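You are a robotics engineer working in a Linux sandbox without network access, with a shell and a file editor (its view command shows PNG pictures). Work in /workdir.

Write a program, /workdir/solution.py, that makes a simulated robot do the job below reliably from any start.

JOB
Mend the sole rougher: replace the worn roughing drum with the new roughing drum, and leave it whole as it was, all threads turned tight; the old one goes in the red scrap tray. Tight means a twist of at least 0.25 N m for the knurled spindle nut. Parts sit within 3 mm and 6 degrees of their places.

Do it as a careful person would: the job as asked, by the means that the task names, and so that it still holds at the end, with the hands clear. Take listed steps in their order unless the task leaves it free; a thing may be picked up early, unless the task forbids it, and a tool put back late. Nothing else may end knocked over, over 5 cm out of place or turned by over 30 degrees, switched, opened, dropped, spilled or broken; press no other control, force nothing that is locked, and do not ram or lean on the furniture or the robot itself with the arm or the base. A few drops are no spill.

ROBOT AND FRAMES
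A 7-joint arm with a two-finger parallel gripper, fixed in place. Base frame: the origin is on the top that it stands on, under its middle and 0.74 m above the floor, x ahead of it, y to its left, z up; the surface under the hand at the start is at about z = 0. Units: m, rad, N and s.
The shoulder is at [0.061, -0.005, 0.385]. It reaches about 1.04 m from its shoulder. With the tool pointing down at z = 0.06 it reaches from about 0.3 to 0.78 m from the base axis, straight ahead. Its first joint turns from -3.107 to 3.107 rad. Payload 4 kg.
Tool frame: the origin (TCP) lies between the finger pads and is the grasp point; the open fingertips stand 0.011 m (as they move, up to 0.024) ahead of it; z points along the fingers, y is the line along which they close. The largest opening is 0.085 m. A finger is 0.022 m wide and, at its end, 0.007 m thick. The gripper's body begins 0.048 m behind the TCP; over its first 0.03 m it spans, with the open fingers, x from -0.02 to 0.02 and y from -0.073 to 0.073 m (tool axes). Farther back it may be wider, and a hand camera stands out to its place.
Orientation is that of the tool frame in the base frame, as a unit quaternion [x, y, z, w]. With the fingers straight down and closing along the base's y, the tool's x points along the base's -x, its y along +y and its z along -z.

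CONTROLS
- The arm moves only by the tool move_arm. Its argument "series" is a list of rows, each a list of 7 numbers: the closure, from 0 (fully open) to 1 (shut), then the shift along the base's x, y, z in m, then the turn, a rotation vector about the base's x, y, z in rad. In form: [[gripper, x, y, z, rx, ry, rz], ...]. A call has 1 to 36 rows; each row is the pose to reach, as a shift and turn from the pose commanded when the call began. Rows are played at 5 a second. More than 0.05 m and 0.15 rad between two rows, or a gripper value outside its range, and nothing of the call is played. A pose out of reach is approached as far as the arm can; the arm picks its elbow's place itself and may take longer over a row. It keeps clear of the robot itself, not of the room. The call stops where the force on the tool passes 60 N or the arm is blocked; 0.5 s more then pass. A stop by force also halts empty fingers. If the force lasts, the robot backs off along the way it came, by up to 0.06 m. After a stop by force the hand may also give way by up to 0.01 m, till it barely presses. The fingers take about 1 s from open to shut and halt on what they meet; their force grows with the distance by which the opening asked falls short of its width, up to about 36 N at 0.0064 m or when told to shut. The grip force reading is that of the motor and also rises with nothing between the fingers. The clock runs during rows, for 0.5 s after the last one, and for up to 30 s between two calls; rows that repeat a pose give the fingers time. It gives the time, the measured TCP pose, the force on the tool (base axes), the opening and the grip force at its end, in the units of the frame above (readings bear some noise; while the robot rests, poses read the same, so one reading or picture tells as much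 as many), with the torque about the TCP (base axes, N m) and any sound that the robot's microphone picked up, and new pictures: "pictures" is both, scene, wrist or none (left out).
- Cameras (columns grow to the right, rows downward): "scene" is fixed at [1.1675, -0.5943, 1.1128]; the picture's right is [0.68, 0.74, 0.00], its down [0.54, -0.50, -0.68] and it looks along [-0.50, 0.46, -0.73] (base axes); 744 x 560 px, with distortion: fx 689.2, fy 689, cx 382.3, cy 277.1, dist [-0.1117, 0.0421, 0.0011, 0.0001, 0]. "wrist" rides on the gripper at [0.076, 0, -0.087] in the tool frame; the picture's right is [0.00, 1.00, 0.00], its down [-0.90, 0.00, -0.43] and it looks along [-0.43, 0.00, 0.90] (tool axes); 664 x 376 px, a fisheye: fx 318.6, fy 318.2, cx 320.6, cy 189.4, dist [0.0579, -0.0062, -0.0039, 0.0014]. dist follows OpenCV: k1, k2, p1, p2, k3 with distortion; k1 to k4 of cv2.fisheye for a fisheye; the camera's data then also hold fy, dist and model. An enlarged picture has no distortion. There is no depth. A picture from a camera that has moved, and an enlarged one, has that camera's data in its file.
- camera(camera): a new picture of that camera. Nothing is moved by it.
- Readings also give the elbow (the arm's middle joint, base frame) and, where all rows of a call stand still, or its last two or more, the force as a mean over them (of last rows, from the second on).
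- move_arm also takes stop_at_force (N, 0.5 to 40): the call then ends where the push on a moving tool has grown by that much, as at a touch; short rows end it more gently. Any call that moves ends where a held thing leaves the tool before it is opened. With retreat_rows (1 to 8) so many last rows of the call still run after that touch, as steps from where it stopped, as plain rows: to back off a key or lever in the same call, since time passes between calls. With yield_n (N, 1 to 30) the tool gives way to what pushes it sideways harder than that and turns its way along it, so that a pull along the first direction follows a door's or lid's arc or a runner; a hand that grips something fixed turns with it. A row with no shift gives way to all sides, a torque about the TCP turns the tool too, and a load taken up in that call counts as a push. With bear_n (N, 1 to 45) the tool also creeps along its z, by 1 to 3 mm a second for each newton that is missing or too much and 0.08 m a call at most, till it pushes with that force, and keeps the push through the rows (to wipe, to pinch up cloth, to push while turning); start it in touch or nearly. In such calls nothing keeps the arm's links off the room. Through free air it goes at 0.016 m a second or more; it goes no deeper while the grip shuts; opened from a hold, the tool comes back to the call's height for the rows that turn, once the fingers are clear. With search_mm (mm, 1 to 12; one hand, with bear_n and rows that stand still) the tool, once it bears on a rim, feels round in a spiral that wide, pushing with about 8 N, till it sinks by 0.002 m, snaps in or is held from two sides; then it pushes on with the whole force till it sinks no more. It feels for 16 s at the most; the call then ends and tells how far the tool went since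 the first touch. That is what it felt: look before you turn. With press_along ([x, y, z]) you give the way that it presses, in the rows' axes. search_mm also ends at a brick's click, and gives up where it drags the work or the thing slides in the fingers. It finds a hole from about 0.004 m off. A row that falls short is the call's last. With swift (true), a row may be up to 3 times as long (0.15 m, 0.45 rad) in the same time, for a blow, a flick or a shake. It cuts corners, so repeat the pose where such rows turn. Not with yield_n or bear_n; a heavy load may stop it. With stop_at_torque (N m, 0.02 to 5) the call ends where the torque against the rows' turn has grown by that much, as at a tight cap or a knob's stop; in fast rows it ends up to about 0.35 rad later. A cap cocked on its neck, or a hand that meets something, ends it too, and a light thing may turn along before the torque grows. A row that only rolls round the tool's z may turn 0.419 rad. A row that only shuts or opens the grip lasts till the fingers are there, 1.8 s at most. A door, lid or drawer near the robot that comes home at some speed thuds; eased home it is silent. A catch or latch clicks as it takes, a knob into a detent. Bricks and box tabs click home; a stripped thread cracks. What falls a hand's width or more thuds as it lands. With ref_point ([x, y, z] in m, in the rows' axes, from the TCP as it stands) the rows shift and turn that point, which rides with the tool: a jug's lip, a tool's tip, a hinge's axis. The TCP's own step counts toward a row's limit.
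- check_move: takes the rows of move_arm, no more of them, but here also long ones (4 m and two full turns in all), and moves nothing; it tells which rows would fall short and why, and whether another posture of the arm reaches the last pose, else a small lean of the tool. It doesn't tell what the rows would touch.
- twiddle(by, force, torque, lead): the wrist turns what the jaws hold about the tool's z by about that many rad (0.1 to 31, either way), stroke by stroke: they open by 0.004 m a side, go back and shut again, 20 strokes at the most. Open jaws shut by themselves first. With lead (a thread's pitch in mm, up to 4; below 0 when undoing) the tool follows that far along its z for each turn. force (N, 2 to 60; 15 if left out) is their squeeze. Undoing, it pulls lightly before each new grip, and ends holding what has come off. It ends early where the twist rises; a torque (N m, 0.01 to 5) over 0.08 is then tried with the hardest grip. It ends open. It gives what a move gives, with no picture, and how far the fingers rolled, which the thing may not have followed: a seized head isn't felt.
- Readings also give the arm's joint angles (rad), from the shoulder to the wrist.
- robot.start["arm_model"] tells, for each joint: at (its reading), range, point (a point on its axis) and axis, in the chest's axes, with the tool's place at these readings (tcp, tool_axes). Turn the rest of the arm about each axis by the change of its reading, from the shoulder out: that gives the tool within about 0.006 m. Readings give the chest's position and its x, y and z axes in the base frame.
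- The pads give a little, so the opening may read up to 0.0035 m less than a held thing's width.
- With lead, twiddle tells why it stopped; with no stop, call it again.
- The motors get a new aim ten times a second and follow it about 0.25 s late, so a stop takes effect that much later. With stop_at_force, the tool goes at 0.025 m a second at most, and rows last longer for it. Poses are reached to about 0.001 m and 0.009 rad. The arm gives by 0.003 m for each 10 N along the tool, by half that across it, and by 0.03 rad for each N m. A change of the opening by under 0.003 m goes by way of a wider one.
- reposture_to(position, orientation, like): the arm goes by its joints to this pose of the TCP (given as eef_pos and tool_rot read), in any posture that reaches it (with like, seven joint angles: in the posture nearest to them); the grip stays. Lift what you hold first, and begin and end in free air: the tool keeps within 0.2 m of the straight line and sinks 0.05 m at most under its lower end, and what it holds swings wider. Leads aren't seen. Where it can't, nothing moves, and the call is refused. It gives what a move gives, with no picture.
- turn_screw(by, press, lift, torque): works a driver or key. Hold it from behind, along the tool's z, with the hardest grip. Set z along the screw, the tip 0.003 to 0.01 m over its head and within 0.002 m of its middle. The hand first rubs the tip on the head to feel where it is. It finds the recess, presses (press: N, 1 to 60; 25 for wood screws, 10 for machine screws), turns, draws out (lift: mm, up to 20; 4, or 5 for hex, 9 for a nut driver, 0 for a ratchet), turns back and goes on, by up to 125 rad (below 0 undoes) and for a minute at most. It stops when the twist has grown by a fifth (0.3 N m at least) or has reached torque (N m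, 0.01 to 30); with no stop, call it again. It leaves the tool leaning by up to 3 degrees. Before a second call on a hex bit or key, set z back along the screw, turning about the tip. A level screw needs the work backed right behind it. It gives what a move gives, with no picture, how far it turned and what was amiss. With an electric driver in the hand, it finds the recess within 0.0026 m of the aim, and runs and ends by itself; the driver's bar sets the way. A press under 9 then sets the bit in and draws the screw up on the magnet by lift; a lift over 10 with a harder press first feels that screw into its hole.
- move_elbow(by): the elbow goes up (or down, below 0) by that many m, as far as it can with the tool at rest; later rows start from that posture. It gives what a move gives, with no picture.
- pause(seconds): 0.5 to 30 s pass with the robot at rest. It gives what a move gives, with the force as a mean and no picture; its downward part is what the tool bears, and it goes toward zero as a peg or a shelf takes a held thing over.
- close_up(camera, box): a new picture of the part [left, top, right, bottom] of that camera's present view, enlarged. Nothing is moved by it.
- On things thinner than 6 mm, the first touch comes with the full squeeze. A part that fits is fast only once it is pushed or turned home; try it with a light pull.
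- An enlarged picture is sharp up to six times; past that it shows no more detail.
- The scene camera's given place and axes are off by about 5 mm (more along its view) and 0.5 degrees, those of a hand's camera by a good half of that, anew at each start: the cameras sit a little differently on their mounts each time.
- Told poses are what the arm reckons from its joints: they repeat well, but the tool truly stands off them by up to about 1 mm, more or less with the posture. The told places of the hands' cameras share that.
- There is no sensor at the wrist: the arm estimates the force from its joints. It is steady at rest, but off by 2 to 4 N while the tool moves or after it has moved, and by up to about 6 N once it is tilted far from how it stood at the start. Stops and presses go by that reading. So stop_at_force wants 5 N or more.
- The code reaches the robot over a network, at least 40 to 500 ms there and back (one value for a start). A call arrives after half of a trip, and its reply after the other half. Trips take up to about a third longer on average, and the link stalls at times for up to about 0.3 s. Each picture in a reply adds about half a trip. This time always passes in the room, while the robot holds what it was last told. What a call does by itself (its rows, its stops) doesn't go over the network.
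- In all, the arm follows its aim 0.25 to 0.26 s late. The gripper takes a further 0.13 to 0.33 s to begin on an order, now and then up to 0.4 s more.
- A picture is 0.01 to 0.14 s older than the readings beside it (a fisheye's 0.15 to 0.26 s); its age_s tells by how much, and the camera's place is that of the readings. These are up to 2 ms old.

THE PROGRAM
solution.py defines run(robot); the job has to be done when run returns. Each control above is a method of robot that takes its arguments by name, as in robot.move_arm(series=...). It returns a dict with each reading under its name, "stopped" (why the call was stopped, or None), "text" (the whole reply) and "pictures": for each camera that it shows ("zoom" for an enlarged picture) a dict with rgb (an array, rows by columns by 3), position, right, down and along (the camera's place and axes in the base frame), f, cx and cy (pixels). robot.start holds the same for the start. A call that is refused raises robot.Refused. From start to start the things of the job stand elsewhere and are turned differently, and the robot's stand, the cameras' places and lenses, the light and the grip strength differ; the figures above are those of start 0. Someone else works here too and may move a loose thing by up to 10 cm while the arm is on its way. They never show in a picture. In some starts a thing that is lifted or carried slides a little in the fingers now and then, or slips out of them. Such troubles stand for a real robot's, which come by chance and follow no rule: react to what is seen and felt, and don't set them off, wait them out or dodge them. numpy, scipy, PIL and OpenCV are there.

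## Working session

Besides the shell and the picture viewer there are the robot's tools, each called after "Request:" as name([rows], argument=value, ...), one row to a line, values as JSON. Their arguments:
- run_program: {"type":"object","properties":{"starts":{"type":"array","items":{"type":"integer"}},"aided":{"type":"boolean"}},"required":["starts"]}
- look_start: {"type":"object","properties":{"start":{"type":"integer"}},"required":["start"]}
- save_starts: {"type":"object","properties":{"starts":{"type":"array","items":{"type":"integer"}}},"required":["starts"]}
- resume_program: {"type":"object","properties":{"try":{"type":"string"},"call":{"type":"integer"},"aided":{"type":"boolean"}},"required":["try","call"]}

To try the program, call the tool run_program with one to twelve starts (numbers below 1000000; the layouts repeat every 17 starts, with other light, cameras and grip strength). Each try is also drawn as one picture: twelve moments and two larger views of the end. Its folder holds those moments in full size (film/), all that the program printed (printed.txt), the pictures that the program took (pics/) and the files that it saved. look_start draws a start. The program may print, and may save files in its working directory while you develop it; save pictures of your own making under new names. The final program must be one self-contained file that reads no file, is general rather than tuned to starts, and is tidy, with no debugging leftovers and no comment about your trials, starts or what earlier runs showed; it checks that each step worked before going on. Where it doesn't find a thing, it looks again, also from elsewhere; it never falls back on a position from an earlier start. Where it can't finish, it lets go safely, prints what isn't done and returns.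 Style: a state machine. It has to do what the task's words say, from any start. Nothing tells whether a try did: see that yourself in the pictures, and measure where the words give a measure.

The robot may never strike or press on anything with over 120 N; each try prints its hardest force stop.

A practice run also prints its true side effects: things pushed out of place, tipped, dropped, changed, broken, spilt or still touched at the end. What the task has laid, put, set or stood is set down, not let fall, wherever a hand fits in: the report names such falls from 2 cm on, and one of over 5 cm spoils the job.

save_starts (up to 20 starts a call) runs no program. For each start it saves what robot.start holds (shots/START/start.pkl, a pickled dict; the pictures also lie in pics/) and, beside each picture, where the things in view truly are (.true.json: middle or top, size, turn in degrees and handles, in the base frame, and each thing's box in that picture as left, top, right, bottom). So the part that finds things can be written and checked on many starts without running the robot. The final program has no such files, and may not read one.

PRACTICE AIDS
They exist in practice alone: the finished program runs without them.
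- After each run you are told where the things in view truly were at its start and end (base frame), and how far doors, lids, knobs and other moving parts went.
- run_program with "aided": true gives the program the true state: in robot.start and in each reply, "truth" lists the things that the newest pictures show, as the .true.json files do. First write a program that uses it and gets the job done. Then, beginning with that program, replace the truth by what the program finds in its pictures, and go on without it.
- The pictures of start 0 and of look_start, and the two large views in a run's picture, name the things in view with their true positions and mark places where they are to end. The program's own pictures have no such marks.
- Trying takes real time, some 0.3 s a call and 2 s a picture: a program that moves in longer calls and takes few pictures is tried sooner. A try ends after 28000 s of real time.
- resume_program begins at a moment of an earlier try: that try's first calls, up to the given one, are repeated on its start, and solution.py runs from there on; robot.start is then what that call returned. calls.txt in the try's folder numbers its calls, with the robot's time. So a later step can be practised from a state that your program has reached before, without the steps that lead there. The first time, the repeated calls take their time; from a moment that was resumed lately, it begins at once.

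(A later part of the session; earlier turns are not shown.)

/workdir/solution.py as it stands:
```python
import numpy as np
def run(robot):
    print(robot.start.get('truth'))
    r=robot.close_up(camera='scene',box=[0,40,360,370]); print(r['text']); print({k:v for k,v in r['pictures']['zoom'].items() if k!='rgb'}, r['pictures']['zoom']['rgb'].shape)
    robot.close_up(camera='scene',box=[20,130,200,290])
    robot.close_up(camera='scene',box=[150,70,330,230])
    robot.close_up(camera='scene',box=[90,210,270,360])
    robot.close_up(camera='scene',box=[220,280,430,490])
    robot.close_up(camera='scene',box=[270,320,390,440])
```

```bash
cd /workdir; ls -R runs/002_start7; cat runs/002_start7/calls.txt
```

```text
runs/002_start7:
calls.txt
film
film.png
pics
printed.txt
solution.py

runs/002_start7/film:
00_0s.png
01_0s.png
02_0s.png
03_0s.png
04_0s.png
05_0s.png
06_3s.png
07_3s.png
08_3s.png
09_3s.png
10_3s.png
11_3s.png

runs/002_start7/pics:
000_scene.json
000_scene.png
000_wrist.json
000_wrist.png
001_zoom.json
001_zoom.png
002_zoom.json
002_zoom.png
003_zoom.json
003_zoom.png
004_zoom.json
004_zoom.png
005_zoom.json
005_zoom.png
006_zoom.json
006_zoom.png
1 0.2 s close_up
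2 0.6 s close_up
3 1.1 s close_up
4 1.5 s close_up
5 1.9 s close_up
6 2.4 s close_up
```

```bash
cd /workdir; cat > mont.py <<'E'
import sys,cv2,numpy as np
out=sys.argv[1]; cols=int(sys.argv[2]); w=int(sys.argv[3]); fs=sys.argv[4:]
ims=[cv2.imread(f) for f in fs]
ims=[cv2.resize(i,(w,int(i.shape[0]*w/i.shape[1])),interpolation=cv2.INTER_AREA if i.shape[1]>w else cv2.INTER_CUBIC) for i in ims]
h=max(i.shape[0] for i in ims)
t=[]
for i,f in zip(ims,fs):
    c=np.zeros((h,w,3),np.uint8); c[:i.shape[0]]=i
    cv2.putText(c,'/'.join(f.split('/')[-3:]).replace('/pics','')[-34:],(3,13),0,0.45,(255,0,255),1); t.append(c)
while len(t)%cols: t.append(t[0]*0)
cv2.imwrite(out,np.vstack([np.hstack(t[i:i+cols]) for i in range(0,len(t),cols)]))
E
python3 mont.py pics/m.png 3 640 runs/002_start7/pics/00[1-6]_zoom.png
```

```text
(no output)
```

View /workdir/pics/m.png

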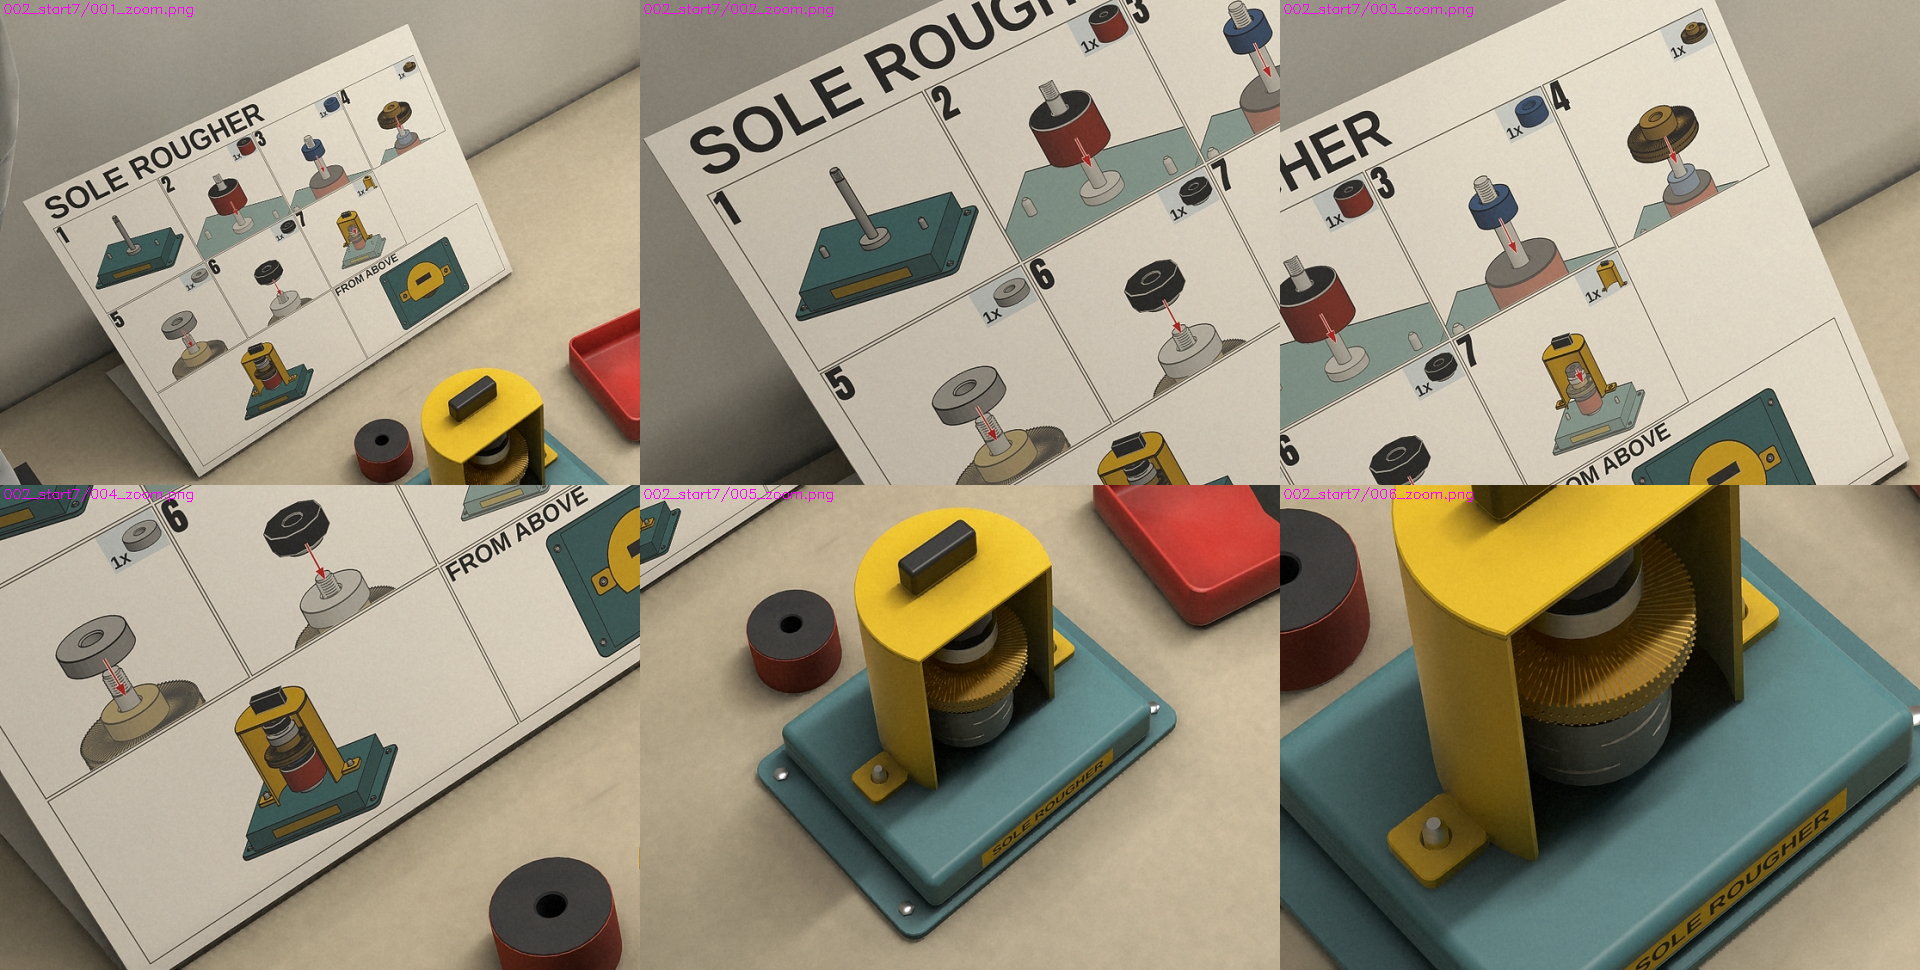

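```bash
cd /workdir; mkdir -p dev; cat > dev/lib0.py <<'E'
import numpy as np, time
from scipy.spatial.transform import Rotation as Rot
np.set_printoptions(precision=4,suppress=True,linewidth=200)
def down(yaw,tilt=0.0):
    return Rot.from_euler('z',yaw)*Rot.from_quat([0,1,0,0])*Rot.from_euler('y',tilt)
def tip(w): return 0.011+np.sqrt(0.057**2-(w/2-0.005)**2)-0.043
def clo(w): return float(np.clip(1-w/0.085,0,1))
class Arm:
    def __init__(s,robot,g=0.0):
        s.r=robot; s.last=robot.start; s.g=g; s.sync()
    def sync(s):
        s.p=np.array(s.last['eef_pos']); s.R=Rot.from_quat(s.last['tool_rot'])
    def show(s,tag):
        r=s.last
        print(f"{tag}: t={r['time_s']} pos={r['eef_pos']} err={(np.array(r['eef_pos'])-s.p)*1000} roterr={(Rot.from_quat(r['tool_rot'])*s.R.inv()).as_rotvec()} F={r['contact_force']} M={r['moment']} w={r['opening']} gf={r['grasp_force']} j7={r['joint angles'][6]} stop={r['stopped']}")
        extra=[l for l in r['text'].split('\n') if l.split(':')[0] not in ('time_s','eef_pos','tool_rot','contact_force','moment','opening','grasp_force','joint angles','elbow','chest position','chest axes')]
        if extra: print('     ',extra)
    def go(s,p=None,R=None,g=None,step=0.04,rstep=0.14,hold=0,tag='go',**kw):
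        p=s.p if p is None else np.array(p,float); R=s.R if R is None else R
        if g is not None: s.g=g
        while True:
            d=p-s.p; rv=(R*s.R.inv()).as_rotvec()
            n=max(1,int(np.ceil(max(np.linalg.norm(d)/step,np.linalg.norm(rv)/rstep))))
            m=min(n,36-hold)
            rows=[[s.g,*(d*k/n),*(rv*k/n)] for k in range(1,m+1)]
            if m==n: rows+=[rows[-1]]*hold
            s.last=s.r.move_arm(series=[[float(v) for v in r] for r in rows],**kw)
            s.p=s.p+d*m/n; s.R=Rot.from_rotvec(rv*m/n)*s.R
            if m==n or s.last['stopped']: break
        s.show(tag)
        if s.last['stopped']: s.sync()
        return s.last
    def grip(s,g,**kw): return s.go(g=g,hold=2,tag='grip',**kw)
def truth(r,name):
    for t in r.get('truth',[]):
        if t['name']==name: return t
E
cat > dev/e1.py <<'E'
def run(robot):
    a=Arm(robot)
    t=truth(robot.start,'worn roughing drum'); c=np.array(t['centre'][:2]); yaw=np.radians(t['yaw'])
    print(robot.check_move(series=[[0,0.814-a.p[0],-0.196-a.p[1],0.035-a.p[2],0,0,0]])['text'])
    R=down(yaw)
    a.go([*c,0.32],R,pictures='wrist')
    a.go([*c,0.23],R,pictures='wrist',g=clo(0.05))
    robot.close_up(camera='wrist',box=[200,130,440,290])
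    a.go([c[0],c[1]+0.01,0.188],R,stop_at_force=10,pictures='wrist')
    robot.close_up(camera='wrist',box=[200,200,440,376])
    a.grip(1,pictures='both')
    a.go(a.p+[0,0,0.02],step=0.01,pictures='wrist')
    a.go(a.p+[0,0,0.12],step=0.02,pictures='both')
    print(a.last['truth'])
    a.go(a.p+[0.2,-0.17,0],pictures='wrist')
    a.go([a.p[0],a.p[1],0.17])
    a.go([a.p[0],a.p[1],0.14],stop_at_force=6,step=0.004,pictures='wrist')
    a.grip(clo(0.05))
    a.go(a.p+[0,0,0.1],pictures='both')
    print(a.last['truth'])
    a.go([*c,0.26],pictures='wrist')
    a.go([*c,0.19],pictures='wrist',g=clo(0.06))
    robot.close_up(camera='wrist',box=[250,170,390,270])
    print(a.last['truth'])
E
cat dev/lib0.py dev/e1.py > solution.py
```

```text
(no output)
```

Request:
run_program(starts=[7], aided=true)

```text
start 7: the program ran to its end; ended at 30 s after 17 calls; force stops 0; side effects: none; picture: runs/003_start7/film.png
truly, at the start (base frame, m): new roughing drum middle [0.384, 0.067, 0.018], turned 172.0 degrees; brass brush middle [0.42, -0.055, 0.104], turned 0.0 degrees; clamp flange middle [0.42, -0.055, 0.122], turned 0.0 degrees; spindle guard middle [0.42, -0.042, 0.107], turned 0.0 degrees; knurled spindle nut middle [0.42, -0.055, 0.137], turned 0.0 degrees; worn roughing drum middle [0.42, -0.055, 0.06], turned 0.0 degrees; red scrap tray top [0.653, -0.039, 0.004], turned 168.0 degrees
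truly, at the end (base frame, m): new roughing drum middle [0.384, 0.067, 0.018], turned 172.0 degrees; brass brush middle [0.42, -0.055, 0.104], turned 0.0 degrees; clamp flange middle [0.42, -0.055, 0.122], turned 0.0 degrees; spindle guard middle [0.621, -0.214, 0.073], turned 0.0 degrees; knurled spindle nut middle [0.42, -0.055, 0.137], turned 0.0 degrees; worn roughing drum middle [0.42, -0.055, 0.06], turned 0.0 degrees; red scrap tray top [0.653, -0.039, 0.004], turned 168.0 degrees; red scrap tray middle [0.653, -0.039, 0.02], turned 168.0 degrees; leaflet middle [0.444, 0.276, 0.133], turned 1.0 degrees
 -0.055, 0.122], 'size': [0.042, 0.04, 0.012], 'yaw': 0.0, 'tilt': 0, 'foot_top_z': [0.116, 0.128]}, {'name': 'spindle guard', 'centre': [0.621, -0.214, 0.073], 'size': [0.153, 0.079, 0.146], 'yaw': 0.0, 'tilt': 0, 'foot_top_z': [0.0, 0.146]}, {'name': 'knurled spindle nut', 'centre': [0.42, -0.055, 0.137], 'size': [0.038, 0.036, 0.018], 'yaw': 0.0, 'tilt': 0, 'foot_top_z': [0.128, 0.146]}, {'name': 'worn roughing drum', 'centre': [0.42, -0.055, 0.06], 'size': [0.053, 0.05, 0.036], 'yaw': 0.0, 'tilt': 0, 'foot_top_z': [0.042, 0.078]}, {'name': 'red scrap tray', 'top': [0.653, -0.039, 0.004], 'size': [0.118, 0.118], 'yaw': 168.0}, {'name': 'red scrap tray', 'centre': [0.653, -0.039, 0.02], 'size': [0.13, 0.13, 0.04], 'yaw': 168.0, 'tilt': 0, 'foot_top_z': [0.0, 0.04]}]
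go: t=27.0 pos=[0.4189, -0.0546, 0.2598] err=[-1.1  0.4 -0.2] roterr=[ 0.    -0.002  0.   ] F=[0.6, -0.6, 1.1] M=[0.23, -0.07, -0.06] w=0.0504 gf=0.0 j7=-2.819 stop=None
      ["joints allow a turn about the tool's z of: [1.396, -6.283]"]
go: t=28.8 pos=[0.4192, -0.0552, 0.1904] err=[-0.8 -0.2  0.4] roterr=[ 0.    -0.    -0.002] F=[0.4, 0.2, 0.5] M=[0.07, 0.02, -0.05] w=0.0604 gf=0.0 j7=-2.726 stop=None
      ["joints allow a turn about the tool's z of: [1.222, -6.283]"]
[{'name': 'new roughing drum', 'centre': [0.384, 0.067, 0.018], 'size': [0.053, 0.05, 0.036], 'yaw': 172.0, 'tilt': 0, 'foot_top_z': [0.0, 0.036]}, {'name': 'brass brush', 'centre': [0.42, -0.055, 0.104], 'size': [0.072, 0.068, 0.024], 'yaw': 0.0, 'tilt': 0, 'foot_top_z': [0.092, 0.116]}, {'name': 'clamp flange', 'centre': [0.42, -0.055, 0.122], 'size': [0.042, 0.04, 0.012], 'yaw': 0.0, 'tilt': 0, 'foot_top_z': [0.116, 0.128]}, {'name': 'spindle guard', 'centre': [0.621, -0.214, 0.073], 'size': [0.153, 0.079, 0.146], 'yaw': 0.0, 'tilt': 0, 'foot_top_z': [0.0, 0.146]}, {'name': 'knurled spindle nut', 'centre': [0.42, -0.055, 0.137], 'size': [0.038, 0.036, 0.018], 'yaw': 0.0, 'tilt': 0, 'foot_top_z': [0.128, 0.146]}, {'name': 'worn roughing drum', 'centre': [0.42, -0.055, 0.06], 'size': [0.053, 0.05, 0.036], 'yaw': 0.0, 'tilt': 0, 'foot_top_z': [0.042, 0.078]}, {'name': 'red scrap tray', 'top': [0.653, -0.039, 0.004], 'size': [0.118, 0.118], 'yaw': 168.0}, {'name': 'red scrap tray', 'centre': [0.653, -0.039, 0.02], 'size': [0.13, 0.13, 0.04], 'yaw': 168.0, 'tilt': 0, 'foot_top_z': [0.0, 0.04]}, {'name': 'leaflet', 'centre': [0.444, 0.276, 0.133], 'size': [0.42, 0.193, 0.265], 'yaw': 1.0, 'tilt': 0, 'foot_top_z': [0.0, 0.265]}]
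```

```bash
cd /workdir; grep -v "^\[{" runs/003_start7/printed.txt | grep -v "joints allow a turn about the tool's z of: \[[-0-9., ]*\]\"\]$" | cut -c1-250; ls runs/003_start7/pics/*.png; python3 mont.py pics/m.png 3 640 $(ls runs/003_start7/pics/*.png | grep -v scene | tail -n +2)
```

```text
would fall short: row 1 (row 1: joint 4 at its end (1 is at the shoulder); short by 0.066 m and 0.0 rad; no clear posture reaches the last pose from here; it does with the tool turned by [0.0, -0.524, 0.0] rad about the base axes)
go: t=2.5 pos=[0.42, -0.0544, 0.3203] err=[0.  0.6 0.3] roterr=[-0.002  0.     0.   ] F=[0.5, 0.0, 1.8] M=[0.18, -0.02, -0.23] w=0.0852 gf=0.0 j7=-2.897 stop=None
go: t=4.2 pos=[0.4207, -0.0548, 0.2303] err=[0.7 0.2 0.3] roterr=[ 0.     0.002 -0.002] F=[0.8, 1.3, 0.7] M=[-0.09, 0.0, -0.13] w=0.0504 gf=0.1 j7=-2.836 stop=None
go: t=7.3 pos=[0.4199, -0.0449, 0.188] err=[-0.1  0.1  0. ] roterr=[0. 0. 0.] F=[-0.6, 1.2, -0.4] M=[-0.1, -0.12, 0.08] w=0.0504 gf=0.1 j7=-2.817 stop=None
grip: t=10.1 pos=[0.4199, -0.0448, 0.1881] err=[-0.1  0.2  0.1] roterr=[ 0.     0.    -0.002] F=[-0.9, 1.6, -0.1] M=[-0.13, -0.21, 0.08] w=0.0139 gf=34.6 j7=-2.819 stop=None
go: t=11.6 pos=[0.4201, -0.0451, 0.2081] err=[ 0.1 -0.1  0.1] roterr=[0. 0. 0.] F=[-0.1, 0.4, -1.7] M=[0.12, -0.14, -0.19] w=0.0139 gf=34.4 j7=-2.834 stop=None
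go: t=13.7 pos=[0.4203, -0.0448, 0.3289] err=[0.3 0.2 0.9] roterr=[ 0.     0.    -0.002] F=[0.0, -0.8, -1.0] M=[0.15, -0.15, -0.1] w=0.0139 gf=34.8 j7=-2.925 stop=None
go: t=16.4 pos=[0.6201, -0.2145, 0.3273] err=[ 0.1  0.5 -0.7] roterr=[ 0.     0.    -0.002] F=[-0.9, 0.8, -2.0] M=[-0.09, -0.18, -0.14] w=0.0139 gf=35.5 j7=-2.627 stop=None
go: t=18.1 pos=[0.6205, -0.215, 0.1704] err=[0.5 0.  0.4] roterr=[ 0.    -0.004 -0.002] F=[-1.1, -0.2, -0.4] M=[0.1, -0.45, -0.09] w=0.0139 gf=34.9 j7=-2.585 stop=None
go: t=20.5 pos=[0.6207, -0.215, 0.1538] err=[ 0.7  0.  13.8] roterr=[-0.002 -0.002  0.   ] F=[-0.1, -0.1, 0.5] M=[0.01, -0.17, 0.03] w=0.0139 gf=35.0 j7=-2.58 stop=stopped in row 7: the force on the tool changed by as much as was asked; the commanded
      ["joints allow a turn about the tool's z of: [0.873, -6.283]", "stopped in row 7: the force on the tool changed by as much as was asked; the commanded pose now lies on the row's line, as far along as the tool got"]
grip: t=22.9 pos=[0.6207, -0.215, 0.1538] err=[0. 0. 0.] roterr=[0. 0. 0.] F=[-0.1, -0.3, 0.7] M=[0.08, -0.1, 0.01] w=0.0504 gf=0.1 j7=-2.58 stop=None
go: t=24.3 pos=[0.6202, -0.215, 0.2545] err=[-0.5  0.   0.7] roterr=[0. 0. 0.] F=[1.0, -0.3, -0.1] M=[0.25, 0.08, -0.1] w=0.0504 gf=0.0 j7=-2.602 stop=None
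go: t=27.0 pos=[0.4189, -0.0546, 0.2598] err=[-1.1  0.4 -0.2] roterr=[ 0.    -0.002  0.   ] F=[0.6, -0.6, 1.1] M=[0.23, -0.07, -0.06] w=0.0504 gf=0.0 j7=-2.819 stop=None
go: t=28.8 pos=[0.4192, -0.0552, 0.1904] err=[-0.8 -0.2  0.4] roterr=[ 0.    -0.    -0.002] F=[0.4, 0.2, 0.5] M=[0.07, 0.02, -0.05] w=0.0604 gf=0.0 j7=-2.726 stop=None
runs/003_start7/pics/000_scene.png
runs/003_start7/pics/000_wrist.png
runs/003_start7/pics/002_wrist.png
runs/003_start7/pics/003_wrist.png
runs/003_start7/pics/004_zoom.png
runs/003_start7/pics/005_wrist.png
runs/003_start7/pics/007_zoom.png
runs/003_start7/pics/008_scene.png
runs/003_start7/pics/008_wrist.png
runs/003_start7/pics/009_wrist.png
runs/003_start7/pics/010_scene.png
runs/003_start7/pics/010_wrist.png
runs/003_start7/pics/011_wrist.png
runs/003_start7/pics/013_wrist.png
runs/003_start7/pics/016_scene.png
runs/003_start7/pics/016_wrist.png
runs/003_start7/pics/017_wrist.png
runs/003_start7/pics/018_wrist.png
runs/003_start7/pics/019_zoom.png
```

View /workdir/pics/m.png

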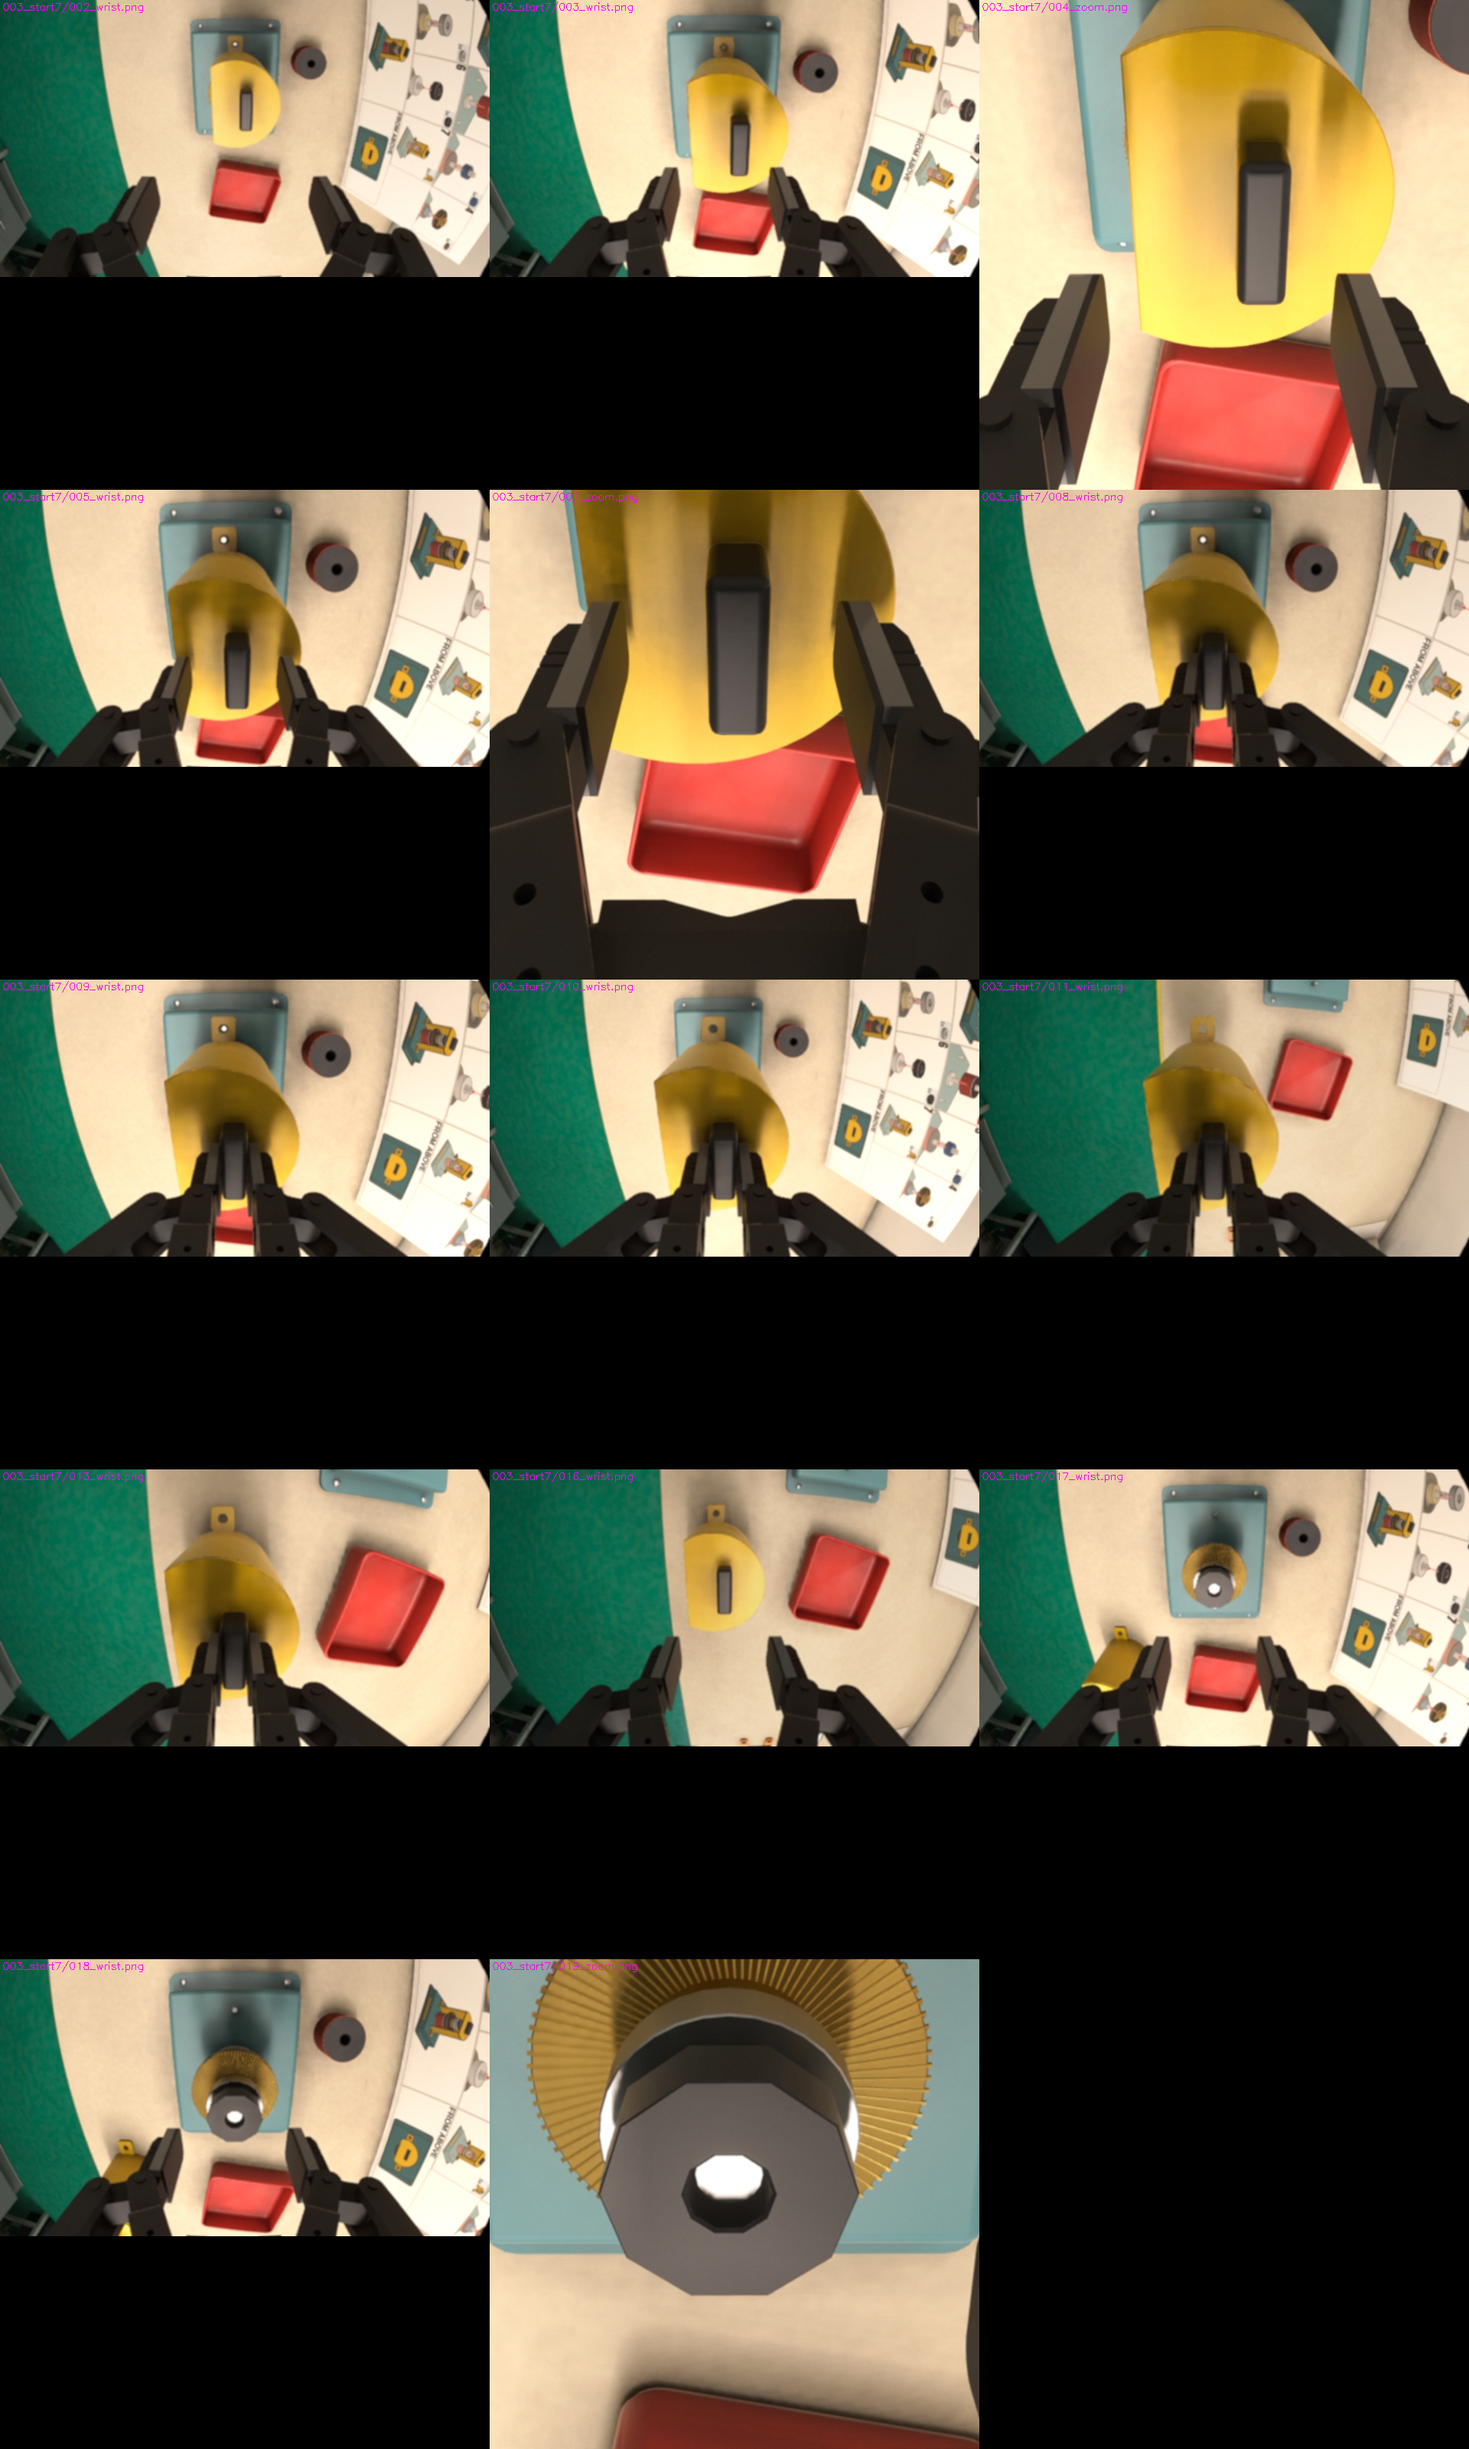

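```bash
cd /workdir; tail -4 runs/003_start7/calls.txt; sed -i 's/extra=\[l for l in r\[.text.\].split(.\\n.) if l.split/extra=[l for l in r["text"].split("\\n") if not l.startswith("joints allow") and l.split/' dev/lib0.py; sed -i 's/ stop={r\[.stopped.\]}//' dev/lib0.py; cat >> dev/lib0.py <<'E'
def tr(r,*names):
    for t in r.get('truth',[]):
        if 'centre' in t and any(n in t['name'] for n in names): print('   T',t['name'],t['centre'],t['yaw'],t['tilt'],t['foot_top_z'],t['size'])
E
cat > dev/e2.py <<'E'
def run(robot):
    a=Arm(robot,clo(0.06))
    c=np.array([0.42,-0.055])
    a.go([*c,0.19],down(np.radians(18-72)))
    a.go([*c,0.156],step=0.01,stop_at_force=8,pictures='wrist')
    a.grip(clo(0.032),pictures='wrist')
    for k in range(8):
        a.last=robot.twiddle(by=-3.14,force=30,lead=-2.0); a.show('tw'); a.sync()
        r=robot.camera(camera='wrist'); tr(r,'nut')
        if a.last['opening']<0.04: break
E
cat dev/lib0.py dev/e2.py > solution.py
```

```text
14 24.3 s move_arm
15 27.0 s move_arm
16 28.8 s move_arm
17 29.2 s close_up
```

Request:
resume_program(try="003_start7", call=18, aided=true)

```text
refused: call: 1 to 17 in that try
```

Request:
resume_program(try="003_start7", call=16, aided=true)

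```text
start 7: the program ran to its end; ended at 202 s after 19 calls; force stops 0; side effects: none; picture: runs/004_start7/film.png
truly, at the start (base frame, m): new roughing drum middle [0.384, 0.067, 0.018], turned 172.0 degrees; brass brush middle [0.42, -0.055, 0.104], turned 0.0 degrees; clamp flange middle [0.42, -0.055, 0.122], turned 0.0 degrees; spindle guard middle [0.42, -0.042, 0.107], turned 0.0 degrees; knurled spindle nut middle [0.42, -0.055, 0.137], turned 0.0 degrees; worn roughing drum middle [0.42, -0.055, 0.06], turned 0.0 degrees; red scrap tray top [0.653, -0.039, 0.004], turned 168.0 degrees
truly, at the end (base frame, m): new roughing drum middle [0.384, 0.067, 0.018], turned 172.0 degrees; brass brush middle [0.42, -0.055, 0.104], turned 0.0 degrees; clamp flange middle [0.42, -0.055, 0.122], turned 0.0 degrees; spindle guard middle [0.621, -0.214, 0.073], turned 0.0 degrees; knurled spindle nut middle [0.42, -0.055, 0.144], turned 0.0 degrees; worn roughing drum middle [0.42, -0.055, 0.06], turned 0.0 degrees; red scrap tray top [0.653, -0.039, 0.004], turned 168.0 degrees; red scrap tray middle [0.653, -0.039, 0.02], turned 168.0 degrees; leaflet middle [0.444, 0.276, 0.133], turned 1.0 degrees
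e: [0.51, -0.31, -0.52]', 'fingers rolled: -3.142', 'strokes: 2']
   T knurled spindle nut [0.42, -0.055, 0.138] 180.0 0 [0.129, 0.147] [0.038, 0.036, 0.018]
tw: t=60.2 pos=[0.4195, -0.0544, 0.1571] err=[-1.1  1.5  0.9] roterr=[0.0014 0.0028 3.1398] F=[0.2, -0.8, -0.9] M=[0.22, -0.08, -0.07] w=0.0569 gf=0.1 j7=1.71
      ['mean force: [0.24, -0.8, -0.81]', 'fingers rolled: -3.142', 'strokes: 2']
   T knurled spindle nut [0.42, -0.055, 0.139] 0.0 0 [0.13, 0.148] [0.038, 0.036, 0.018]
tw: t=83.7 pos=[0.4197, -0.055, 0.1586] err=[ 0.2 -0.6  1.5] roterr=[-0.0009 -0.0063  0.0045] F=[0.6, -0.7, -0.7] M=[0.35, 0.02, -0.2] w=0.0569 gf=0.0 j7=1.705
      ['mean force: [0.72, -0.76, -0.64]', 'fingers rolled: -3.142', 'strokes: 3']
   T knurled spindle nut [0.42, -0.055, 0.14] -180.0 0 [0.131, 0.149] [0.038, 0.036, 0.018]
tw: t=107.2 pos=[0.4198, -0.0553, 0.1599] err=[ 0.1 -0.3  1.3] roterr=[ 0.0018 -0.0054  0.    ] F=[1.0, 1.3, 0.3] M=[-0.21, 0.06, 0.04] w=0.0569 gf=0.0 j7=1.702
      ['mean force: [0.96, 1.06, 0.24]', 'fingers rolled: -3.142', 'strokes: 3']
   T knurled spindle nut [0.42, -0.055, 0.14] 0.0 0 [0.131, 0.149] [0.038, 0.036, 0.018]
tw: t=130.9 pos=[0.4198, -0.0554, 0.1608] err=[ 0.  -0.1  0.9] roterr=[-0.0009 -0.0063 -0.    ] F=[0.4, -1.7, -0.2] M=[0.11, 0.05, -0.17] w=0.0569 gf=0.0 j7=1.696
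      ['mean force: [0.16, -1.62, -0.14]', 'fingers rolled: -3.142', 'strokes: 3']
   T knurled spindle nut [0.42, -0.055, 0.141] 180.0 0 [0.132, 0.15] [0.038, 0.036, 0.018]
tw: t=154.4 pos=[0.4194, -0.0551, 0.1615] err=[-0.4  0.3  0.7] roterr=[ 0.008  -0.0063  0.0001] F=[0.2, -0.4, 1.3] M=[0.31, -0.07, -0.13] w=0.0569 gf=0.1 j7=1.702
      ['mean force: [0.29, -0.03, 1.02]', 'fingers rolled: -3.142', 'strokes: 3']
   T knurled spindle nut [0.42, -0.055, 0.142] 0.0 0 [0.133, 0.151] [0.038, 0.036, 0.018]
tw: t=177.6 pos=[0.4199, -0.0558, 0.1621] err=[ 0.5 -0.7  0.6] roterr=[ 0.0017 -0.0009  0.0063] F=[-0.5, 0.9, -0.1] M=[0.04, -0.19, -0.17] w=0.0569 gf=0.1 j7=1.709
      ['mean force: [-0.33, 0.82, 0.0]', 'fingers rolled: -3.142', 'strokes: 3']
   T knurled spindle nut [0.42, -0.055, 0.143] -180.0 0 [0.134, 0.152] [0.038, 0.036, 0.018]
tw: t=201.1 pos=[0.4197, -0.0556, 0.1627] err=[-0.2  0.2  0.6] roterr=[-0.0018 -0.0036 -0.0018] F=[-0.3, -0.4, 1.1] M=[0.01, -0.17, -0.18] w=0.0569 gf=0.0 j7=1.703
      ['mean force: [-0.08, -0.6, 0.83]', 'fingers rolled: -3.142', 'strokes: 3']
   T knurled spindle nut [0.42, -0.055, 0.144] 0.0 0 [0.135, 0.153] [0.038, 0.036, 0.018]
```

```bash
cd /workdir; head -8 runs/004_start7/printed.txt | cut -c1-250; tail -5 runs/004_start7/calls.txt
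cat > dev/e3.py <<'E'
def park(a,xy,zdrop,w):
    z0=a.p[2]
    a.go([*xy,z0])
    a.go([*xy,zdrop+0.008])
    a.go([*xy,zdrop-0.005],step=0.003,stop_at_force=6)
    a.grip(clo(w+0.02))
    a.go(a.p+[0,0,0.03],pictures='wrist'); a.r.close_up(camera='wrist',box=[240,150,400,310])
    a.go([*xy,0.2],pictures='wrist')
def run(robot):
    a=Arm(robot,clo(0.057))
    c=np.array([0.42,-0.055])
    for k in range(3):
        a.last=robot.twiddle(by=-20,force=30,lead=-1.75); a.show('tw'); a.sync()
        r=robot.camera(camera='wrist'); tr(r,'nut')
        if a.last['opening']<0.04: break
    a.g=1
    robot.close_up(camera='wrist',box=[240,170,400,330])
    a.go(a.p+[0,0,0.03],step=0.01,pictures='wrist'); tr(a.last,'nut')
    zb=truth(a.last,'knurled spindle nut')['foot_top_z'][0]
    robot.close_up(camera='wrist',box=[240,150,400,310])
    park(a,[0.32,-0.2],a.p[2]-zb,0.036)
    for name,zb,ztip,w,xy in (('flange',0.116,0.118,0.04,[0.39,-0.2]),('brush',0.092,0.107,0.04,[0.48,-0.2]),('spacer',0.078,0.081,0.03,[0.3,0.06])):
        a.go([*c,0.2],down(0),g=clo(w+0.02))
        a.go([*c,0.18],pictures='wrist'); robot.close_up(camera='wrist',box=[240,110,400,270])
        a.go([*c,ztip+tip(w)],step=0.01,stop_at_force=8)
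        a.grip(1); z=a.p[2]
        robot.close_up(camera='wrist',box=[220,170,420,350])
        a.go([*c,0.2],step=0.01,pictures='wrist'); tr(a.last,name)
        robot.close_up(camera='wrist',box=[220,150,420,350])
        park(a,xy,z-zb,w)
    a.go([*c,0.2],down(0),g=clo(0.07))
    a.go([*c,0.18],pictures='wrist'); robot.close_up(camera='wrist',box=[240,110,400,270])
    a.go([*c,0.12],step=0.01,stop_at_force=8)
    a.go([*c,0.07],step=0.003,stop_at_force=6,pictures='both')
    print(a.last['truth'])
E
cat dev/lib0.py dev/e3.py > solution.py
```

```text
go: t=31.1 pos=[0.4206, -0.0539, 0.1897] err=[ 0.6  1.1 -0.3] roterr=[ 0.0018 -0.0009 -0.0018] F=[0.1, 1.5, 1.4] M=[-0.12, -0.19, -0.03] w=0.0604 gf=0.1 j7=-3.068
go: t=33.3 pos=[0.4199, -0.0545, 0.1557] err=[-0.1  0.5 -0.3] roterr=[0.0009 0.0018 0.0018] F=[0.3, -0.6, 0.7] M=[0.17, 0.16, -0.06] w=0.0604 gf=0.1 j7=-2.943
grip: t=35.6 pos=[0.4194, -0.0547, 0.1555] err=[-0.6  0.3 -0.5] roterr=[ 0.0009  0.0018 -0.    ] F=[0.1, -0.1, 1.0] M=[0.1, 0.15, -0.08] w=0.0379 gf=29.1 j7=-2.943
      ['mean force: [0.03, -0.26, 0.94]']
tw: t=47.5 pos=[0.4206, -0.0559, 0.1562] err=[ 0.6 -0.9  0.2] roterr=[-0.      0.     -3.1398] F=[0.3, -0.3, -0.5] M=[0.04, 0.01, -0.08] w=0.0569 gf=0.0 j7=-0.508
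      ['mean force: [0.51, -0.31, -0.52]', 'fingers rolled: -3.142', 'strokes: 2']
   T knurled spindle nut [0.42, -0.055, 0.138] 180.0 0 [0.129, 0.147] [0.038, 0.036, 0.018]
tw: t=60.2 pos=[0.4195, -0.0544, 0.1571] err=[-1.1  1.5  0.9] roterr=[0.0014 0.0028 3.1398] F=[0.2, -0.8, -0.9] M=[0.22, -0.08, -0.07] w=0.0569 gf=0.1 j7=1.71
31 154.7 s camera
32 177.6 s twiddle
33 177.9 s camera
34 201.1 s twiddle
35 201.4 s camera
```

Request:
resume_program(try="004_start7", call=34, aided=true)

```text
start 7: the program ran to its end; ended at 376 s after 62 calls; force stops 0; side effects: none; picture: runs/005_start7/film.png
truly, at the start (base frame, m): new roughing drum middle [0.384, 0.067, 0.018], turned 172.0 degrees; brass brush middle [0.42, -0.055, 0.104], turned 0.0 degrees; clamp flange middle [0.42, -0.055, 0.122], turned 0.0 degrees; spindle guard middle [0.42, -0.042, 0.107], turned 0.0 degrees; knurled spindle nut middle [0.42, -0.055, 0.137], turned 0.0 degrees; worn roughing drum middle [0.42, -0.055, 0.06], turned 0.0 degrees; red scrap tray top [0.653, -0.039, 0.004], turned 168.0 degrees
truly, at the end (base frame, m): new roughing drum middle [0.384, 0.067, 0.018], turned 172.0 degrees; spindle spacer middle [0.3, 0.06, 0.007], turned 0.0 degrees; brass brush middle [0.48, -0.2, 0.012], turned 0.0 degrees; clamp flange middle [0.391, -0.2, 0.006], turned 0.0 degrees; spindle guard middle [0.621, -0.214, 0.073], turned 0.0 degrees; knurled spindle nut middle [0.321, -0.2, 0.009], turned 90.0 degrees; worn roughing drum middle [0.42, -0.055, 0.06], turned 0.0 degrees; red scrap tray middle [0.653, -0.039, 0.02], turned 168.0 degrees; leaflet middle [0.444, 0.276, 0.133], turned 1.0 degrees
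0.] roterr=[0. 0. 0.] F=[-0.9, -0.5, 1.8] M=[0.11, -0.21, -0.09] w=0.0496 gf=0.0 j7=1.093
      ['mean force: [-1.05, -0.48, 1.87]']
go: t=364.0 pos=[0.3007, 0.0603, 0.0569] err=[ 0.3  0.2 -0.1] roterr=[0. 0. 0.] F=[0.2, -1.2, -0.5] M=[0.21, -0.22, -0.18] w=0.0496 gf=0.0 j7=1.145
go: t=366.2 pos=[0.2998, 0.0597, 0.2] err=[-0.2 -0.3  0. ] roterr=[ 0.    -0.002  0.002] F=[-0.2, -0.5, 0.1] M=[0.19, -0.01, -0.13] w=0.0496 gf=0.1 j7=1.644
go: t=368.1 pos=[0.4196, -0.0552, 0.1998] err=[-0.4 -0.2 -0.2] roterr=[0.006 0.004 0.   ] F=[1.1, 0.4, 1.5] M=[0.02, -0.01, -0.09] w=0.0708 gf=0.0 j7=2.201
go: t=369.1 pos=[0.4201, -0.0549, 0.1796] err=[ 0.1  0.1 -0.4] roterr=[0.002 0.002 0.   ] F=[0.0, -0.1, 1.2] M=[0.18, -0.09, 0.07] w=0.0708 gf=0.1 j7=2.166
go: t=372.9 pos=[0.4199, -0.0545, 0.1201] err=[-0.1  0.5  0.1] roterr=[0.002 0.002 0.   ] F=[0.6, -0.8, 1.1] M=[0.2, -0.07, -0.02] w=0.0708 gf=0.1 j7=2.068
go: t=376.1 pos=[0.4192, -0.0546, 0.0917] err=[-0.8  0.4 21.7] roterr=[0.002 0.    0.   ] F=[0.1, -0.7, 1.1] M=[0.26, 0.09, -0.05] w=0.0708 gf=0.2 j7=2.025
      ["stopped in row 12: the force on the tool changed by as much as was asked; the commanded pose now lies on the row's line, as far along as the tool got"]
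[{'name': 'new roughing drum', 'centre': [0.384, 0.067, 0.018], 'size': [0.053, 0.05, 0.036], 'yaw': 172.0, 'tilt': 0, 'foot_top_z': [0.0, 0.036]}, {'name': 'spindle spacer', 'centre': [0.3, 0.06, 0.007], 'size': [0.03, 0.029, 0.014], 'yaw': 0.0, 'tilt': 0, 'foot_top_z': [0.0, 0.014]}, {'name': 'brass brush', 'centre': [0.48, -0.2, 0.012], 'size': [0.072, 0.068, 0.024], 'yaw': 0.0, 'tilt': 0, 'foot_top_z': [0.0, 0.024]}, {'name': 'clamp flange', 'centre': [0.391, -0.2, 0.006], 'size': [0.042, 0.04, 0.012], 'yaw': 0.0, 'tilt': 0, 'foot_top_z': [0.0, 0.012]}, {'name': 'spindle guard', 'centre': [0.621, -0.214, 0.073], 'size': [0.153, 0.079, 0.146], 'yaw': 0.0, 'tilt': 0, 'foot_top_z': [0.0, 0.146]}, {'name': 'knurled spindle nut', 'centre': [0.321, -0.2, 0.009], 'size': [0.038, 0.036, 0.018], 'yaw': 90.0, 'tilt': 0, 'foot_top_z': [0.0, 0.018]}, {'name': 'worn roughing drum', 'centre': [0.42, -0.055, 0.06], 'size': [0.053, 0.05, 0.036], 'yaw': 0.0, 'tilt': 0, 'foot_top_z': [0.042, 0.078]}, {'name': 'red scrap tray', 'centre': [0.653, -0.039, 0.02], 'size': [0.13, 0.13, 0.04], 'yaw': 168.0, 'tilt': 0, 'foot_top_z': [0.0, 0.04]}, {'name': 'leaflet', 'centre': [0.444, 0.276, 0.133], 'size': [0.42, 0.193, 0.265], 'yaw': 1.0, 'tilt': 0, 'foot_top_z': [0.0, 0.265]}]
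```

```bash
cd /workdir; grep -E -A1 "^(tw|grip)|   T" runs/005_start7/printed.txt | grep -E "^tw|^grip|  T|rolled" | cut -c1-250; python3 mont.py pics/m.png 5 380 $(ls runs/005_start7/pics/*zoom.png )
```

```text
tw: t=276.4 pos=[0.4196, -0.0555, 0.1718] err=[-0.2  0.   9.1] roterr=[-0.0437 -0.0119  1.5739] F=[-0.2, 0.2, -1.3] M=[0.05, -0.2, -0.23] w=0.0379 gf=35.3 j7=2.953
      ['fingers rolled: -14.137', 'strokes: 6', 'stopped: it has come off its thread and is still held']
   T knurled spindle nut [0.42, -0.055, 0.153] 90.0 2 [0.143, 0.163] [0.038, 0.036, 0.018]
   T knurled spindle nut [0.42, -0.055, 0.183] 90.0 2 [0.173, 0.193] [0.038, 0.036, 0.018]
grip: t=288.4 pos=[0.3204, -0.2003, 0.0278] err=[ 0.1 -0.1 -0.1] roterr=[0. 0. 0.] F=[-1.0, 0.7, 0.4] M=[0.11, -0.12, -0.12] w=0.0559 gf=0.0 j7=3.03
grip: t=301.0 pos=[0.419, -0.0551, 0.141] err=[-1.     -0.1     0.0091] roterr=[-0.004  0.002  0.   ] F=[-1.5, -0.4, 1.0] M=[0.28, -0.2, -0.06] w=0.04 gf=34.1 j7=2.075
   T clamp flange [0.42, -0.055, 0.181] 0.0 0 [0.175, 0.187] [0.042, 0.04, 0.012]
grip: t=312.9 pos=[0.3896, -0.2, 0.0249] err=[-0.1 -0.2  0. ] roterr=[0. 0. 0.] F=[1.4, -0.6, 1.2] M=[0.11, 0.07, -0.05] w=0.06 gf=0.1 j7=2.386
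grip: t=325.4 pos=[0.4193, -0.0555, 0.1292] err=[-0.7    -0.5    -0.7909] roterr=[-0.002  0.002  0.   ] F=[-0.5, -0.8, 2.6] M=[0.36, -0.1, -0.07] w=0.034 gf=35.0 j7=2.066
   T brass brush [0.42, -0.056, 0.175] 0.0 0 [0.162, 0.187] [0.072, 0.068, 0.024]
grip: t=337.3 pos=[0.4797, -0.2004, 0.0372] err=[ 0.   0.1 -0.1] roterr=[0. 0. 0.] F=[0.0, -0.2, 0.8] M=[0.27, 0.06, -0.11] w=0.0595 gf=0.0 j7=2.522
grip: t=351.5 pos=[0.4207, -0.0549, 0.1051] err=[ 0.7    0.1   -0.016] roterr=[0.002 0.002 0.   ] F=[0.6, -2.3, 1.7] M=[0.44, 0.01, -0.08] w=0.0283 gf=35.0 j7=2.04
   T spindle spacer [0.42, -0.055, 0.18] 0.0 0 [0.173, 0.187] [0.03, 0.029, 0.014]
grip: t=362.9 pos=[0.3004, 0.0601, 0.027] err=[0. 0. 0.] roterr=[0. 0. 0.] F=[-0.9, -0.5, 1.8] M=[0.11, -0.21, -0.09] w=0.0496 gf=0.0 j7=1.093
```

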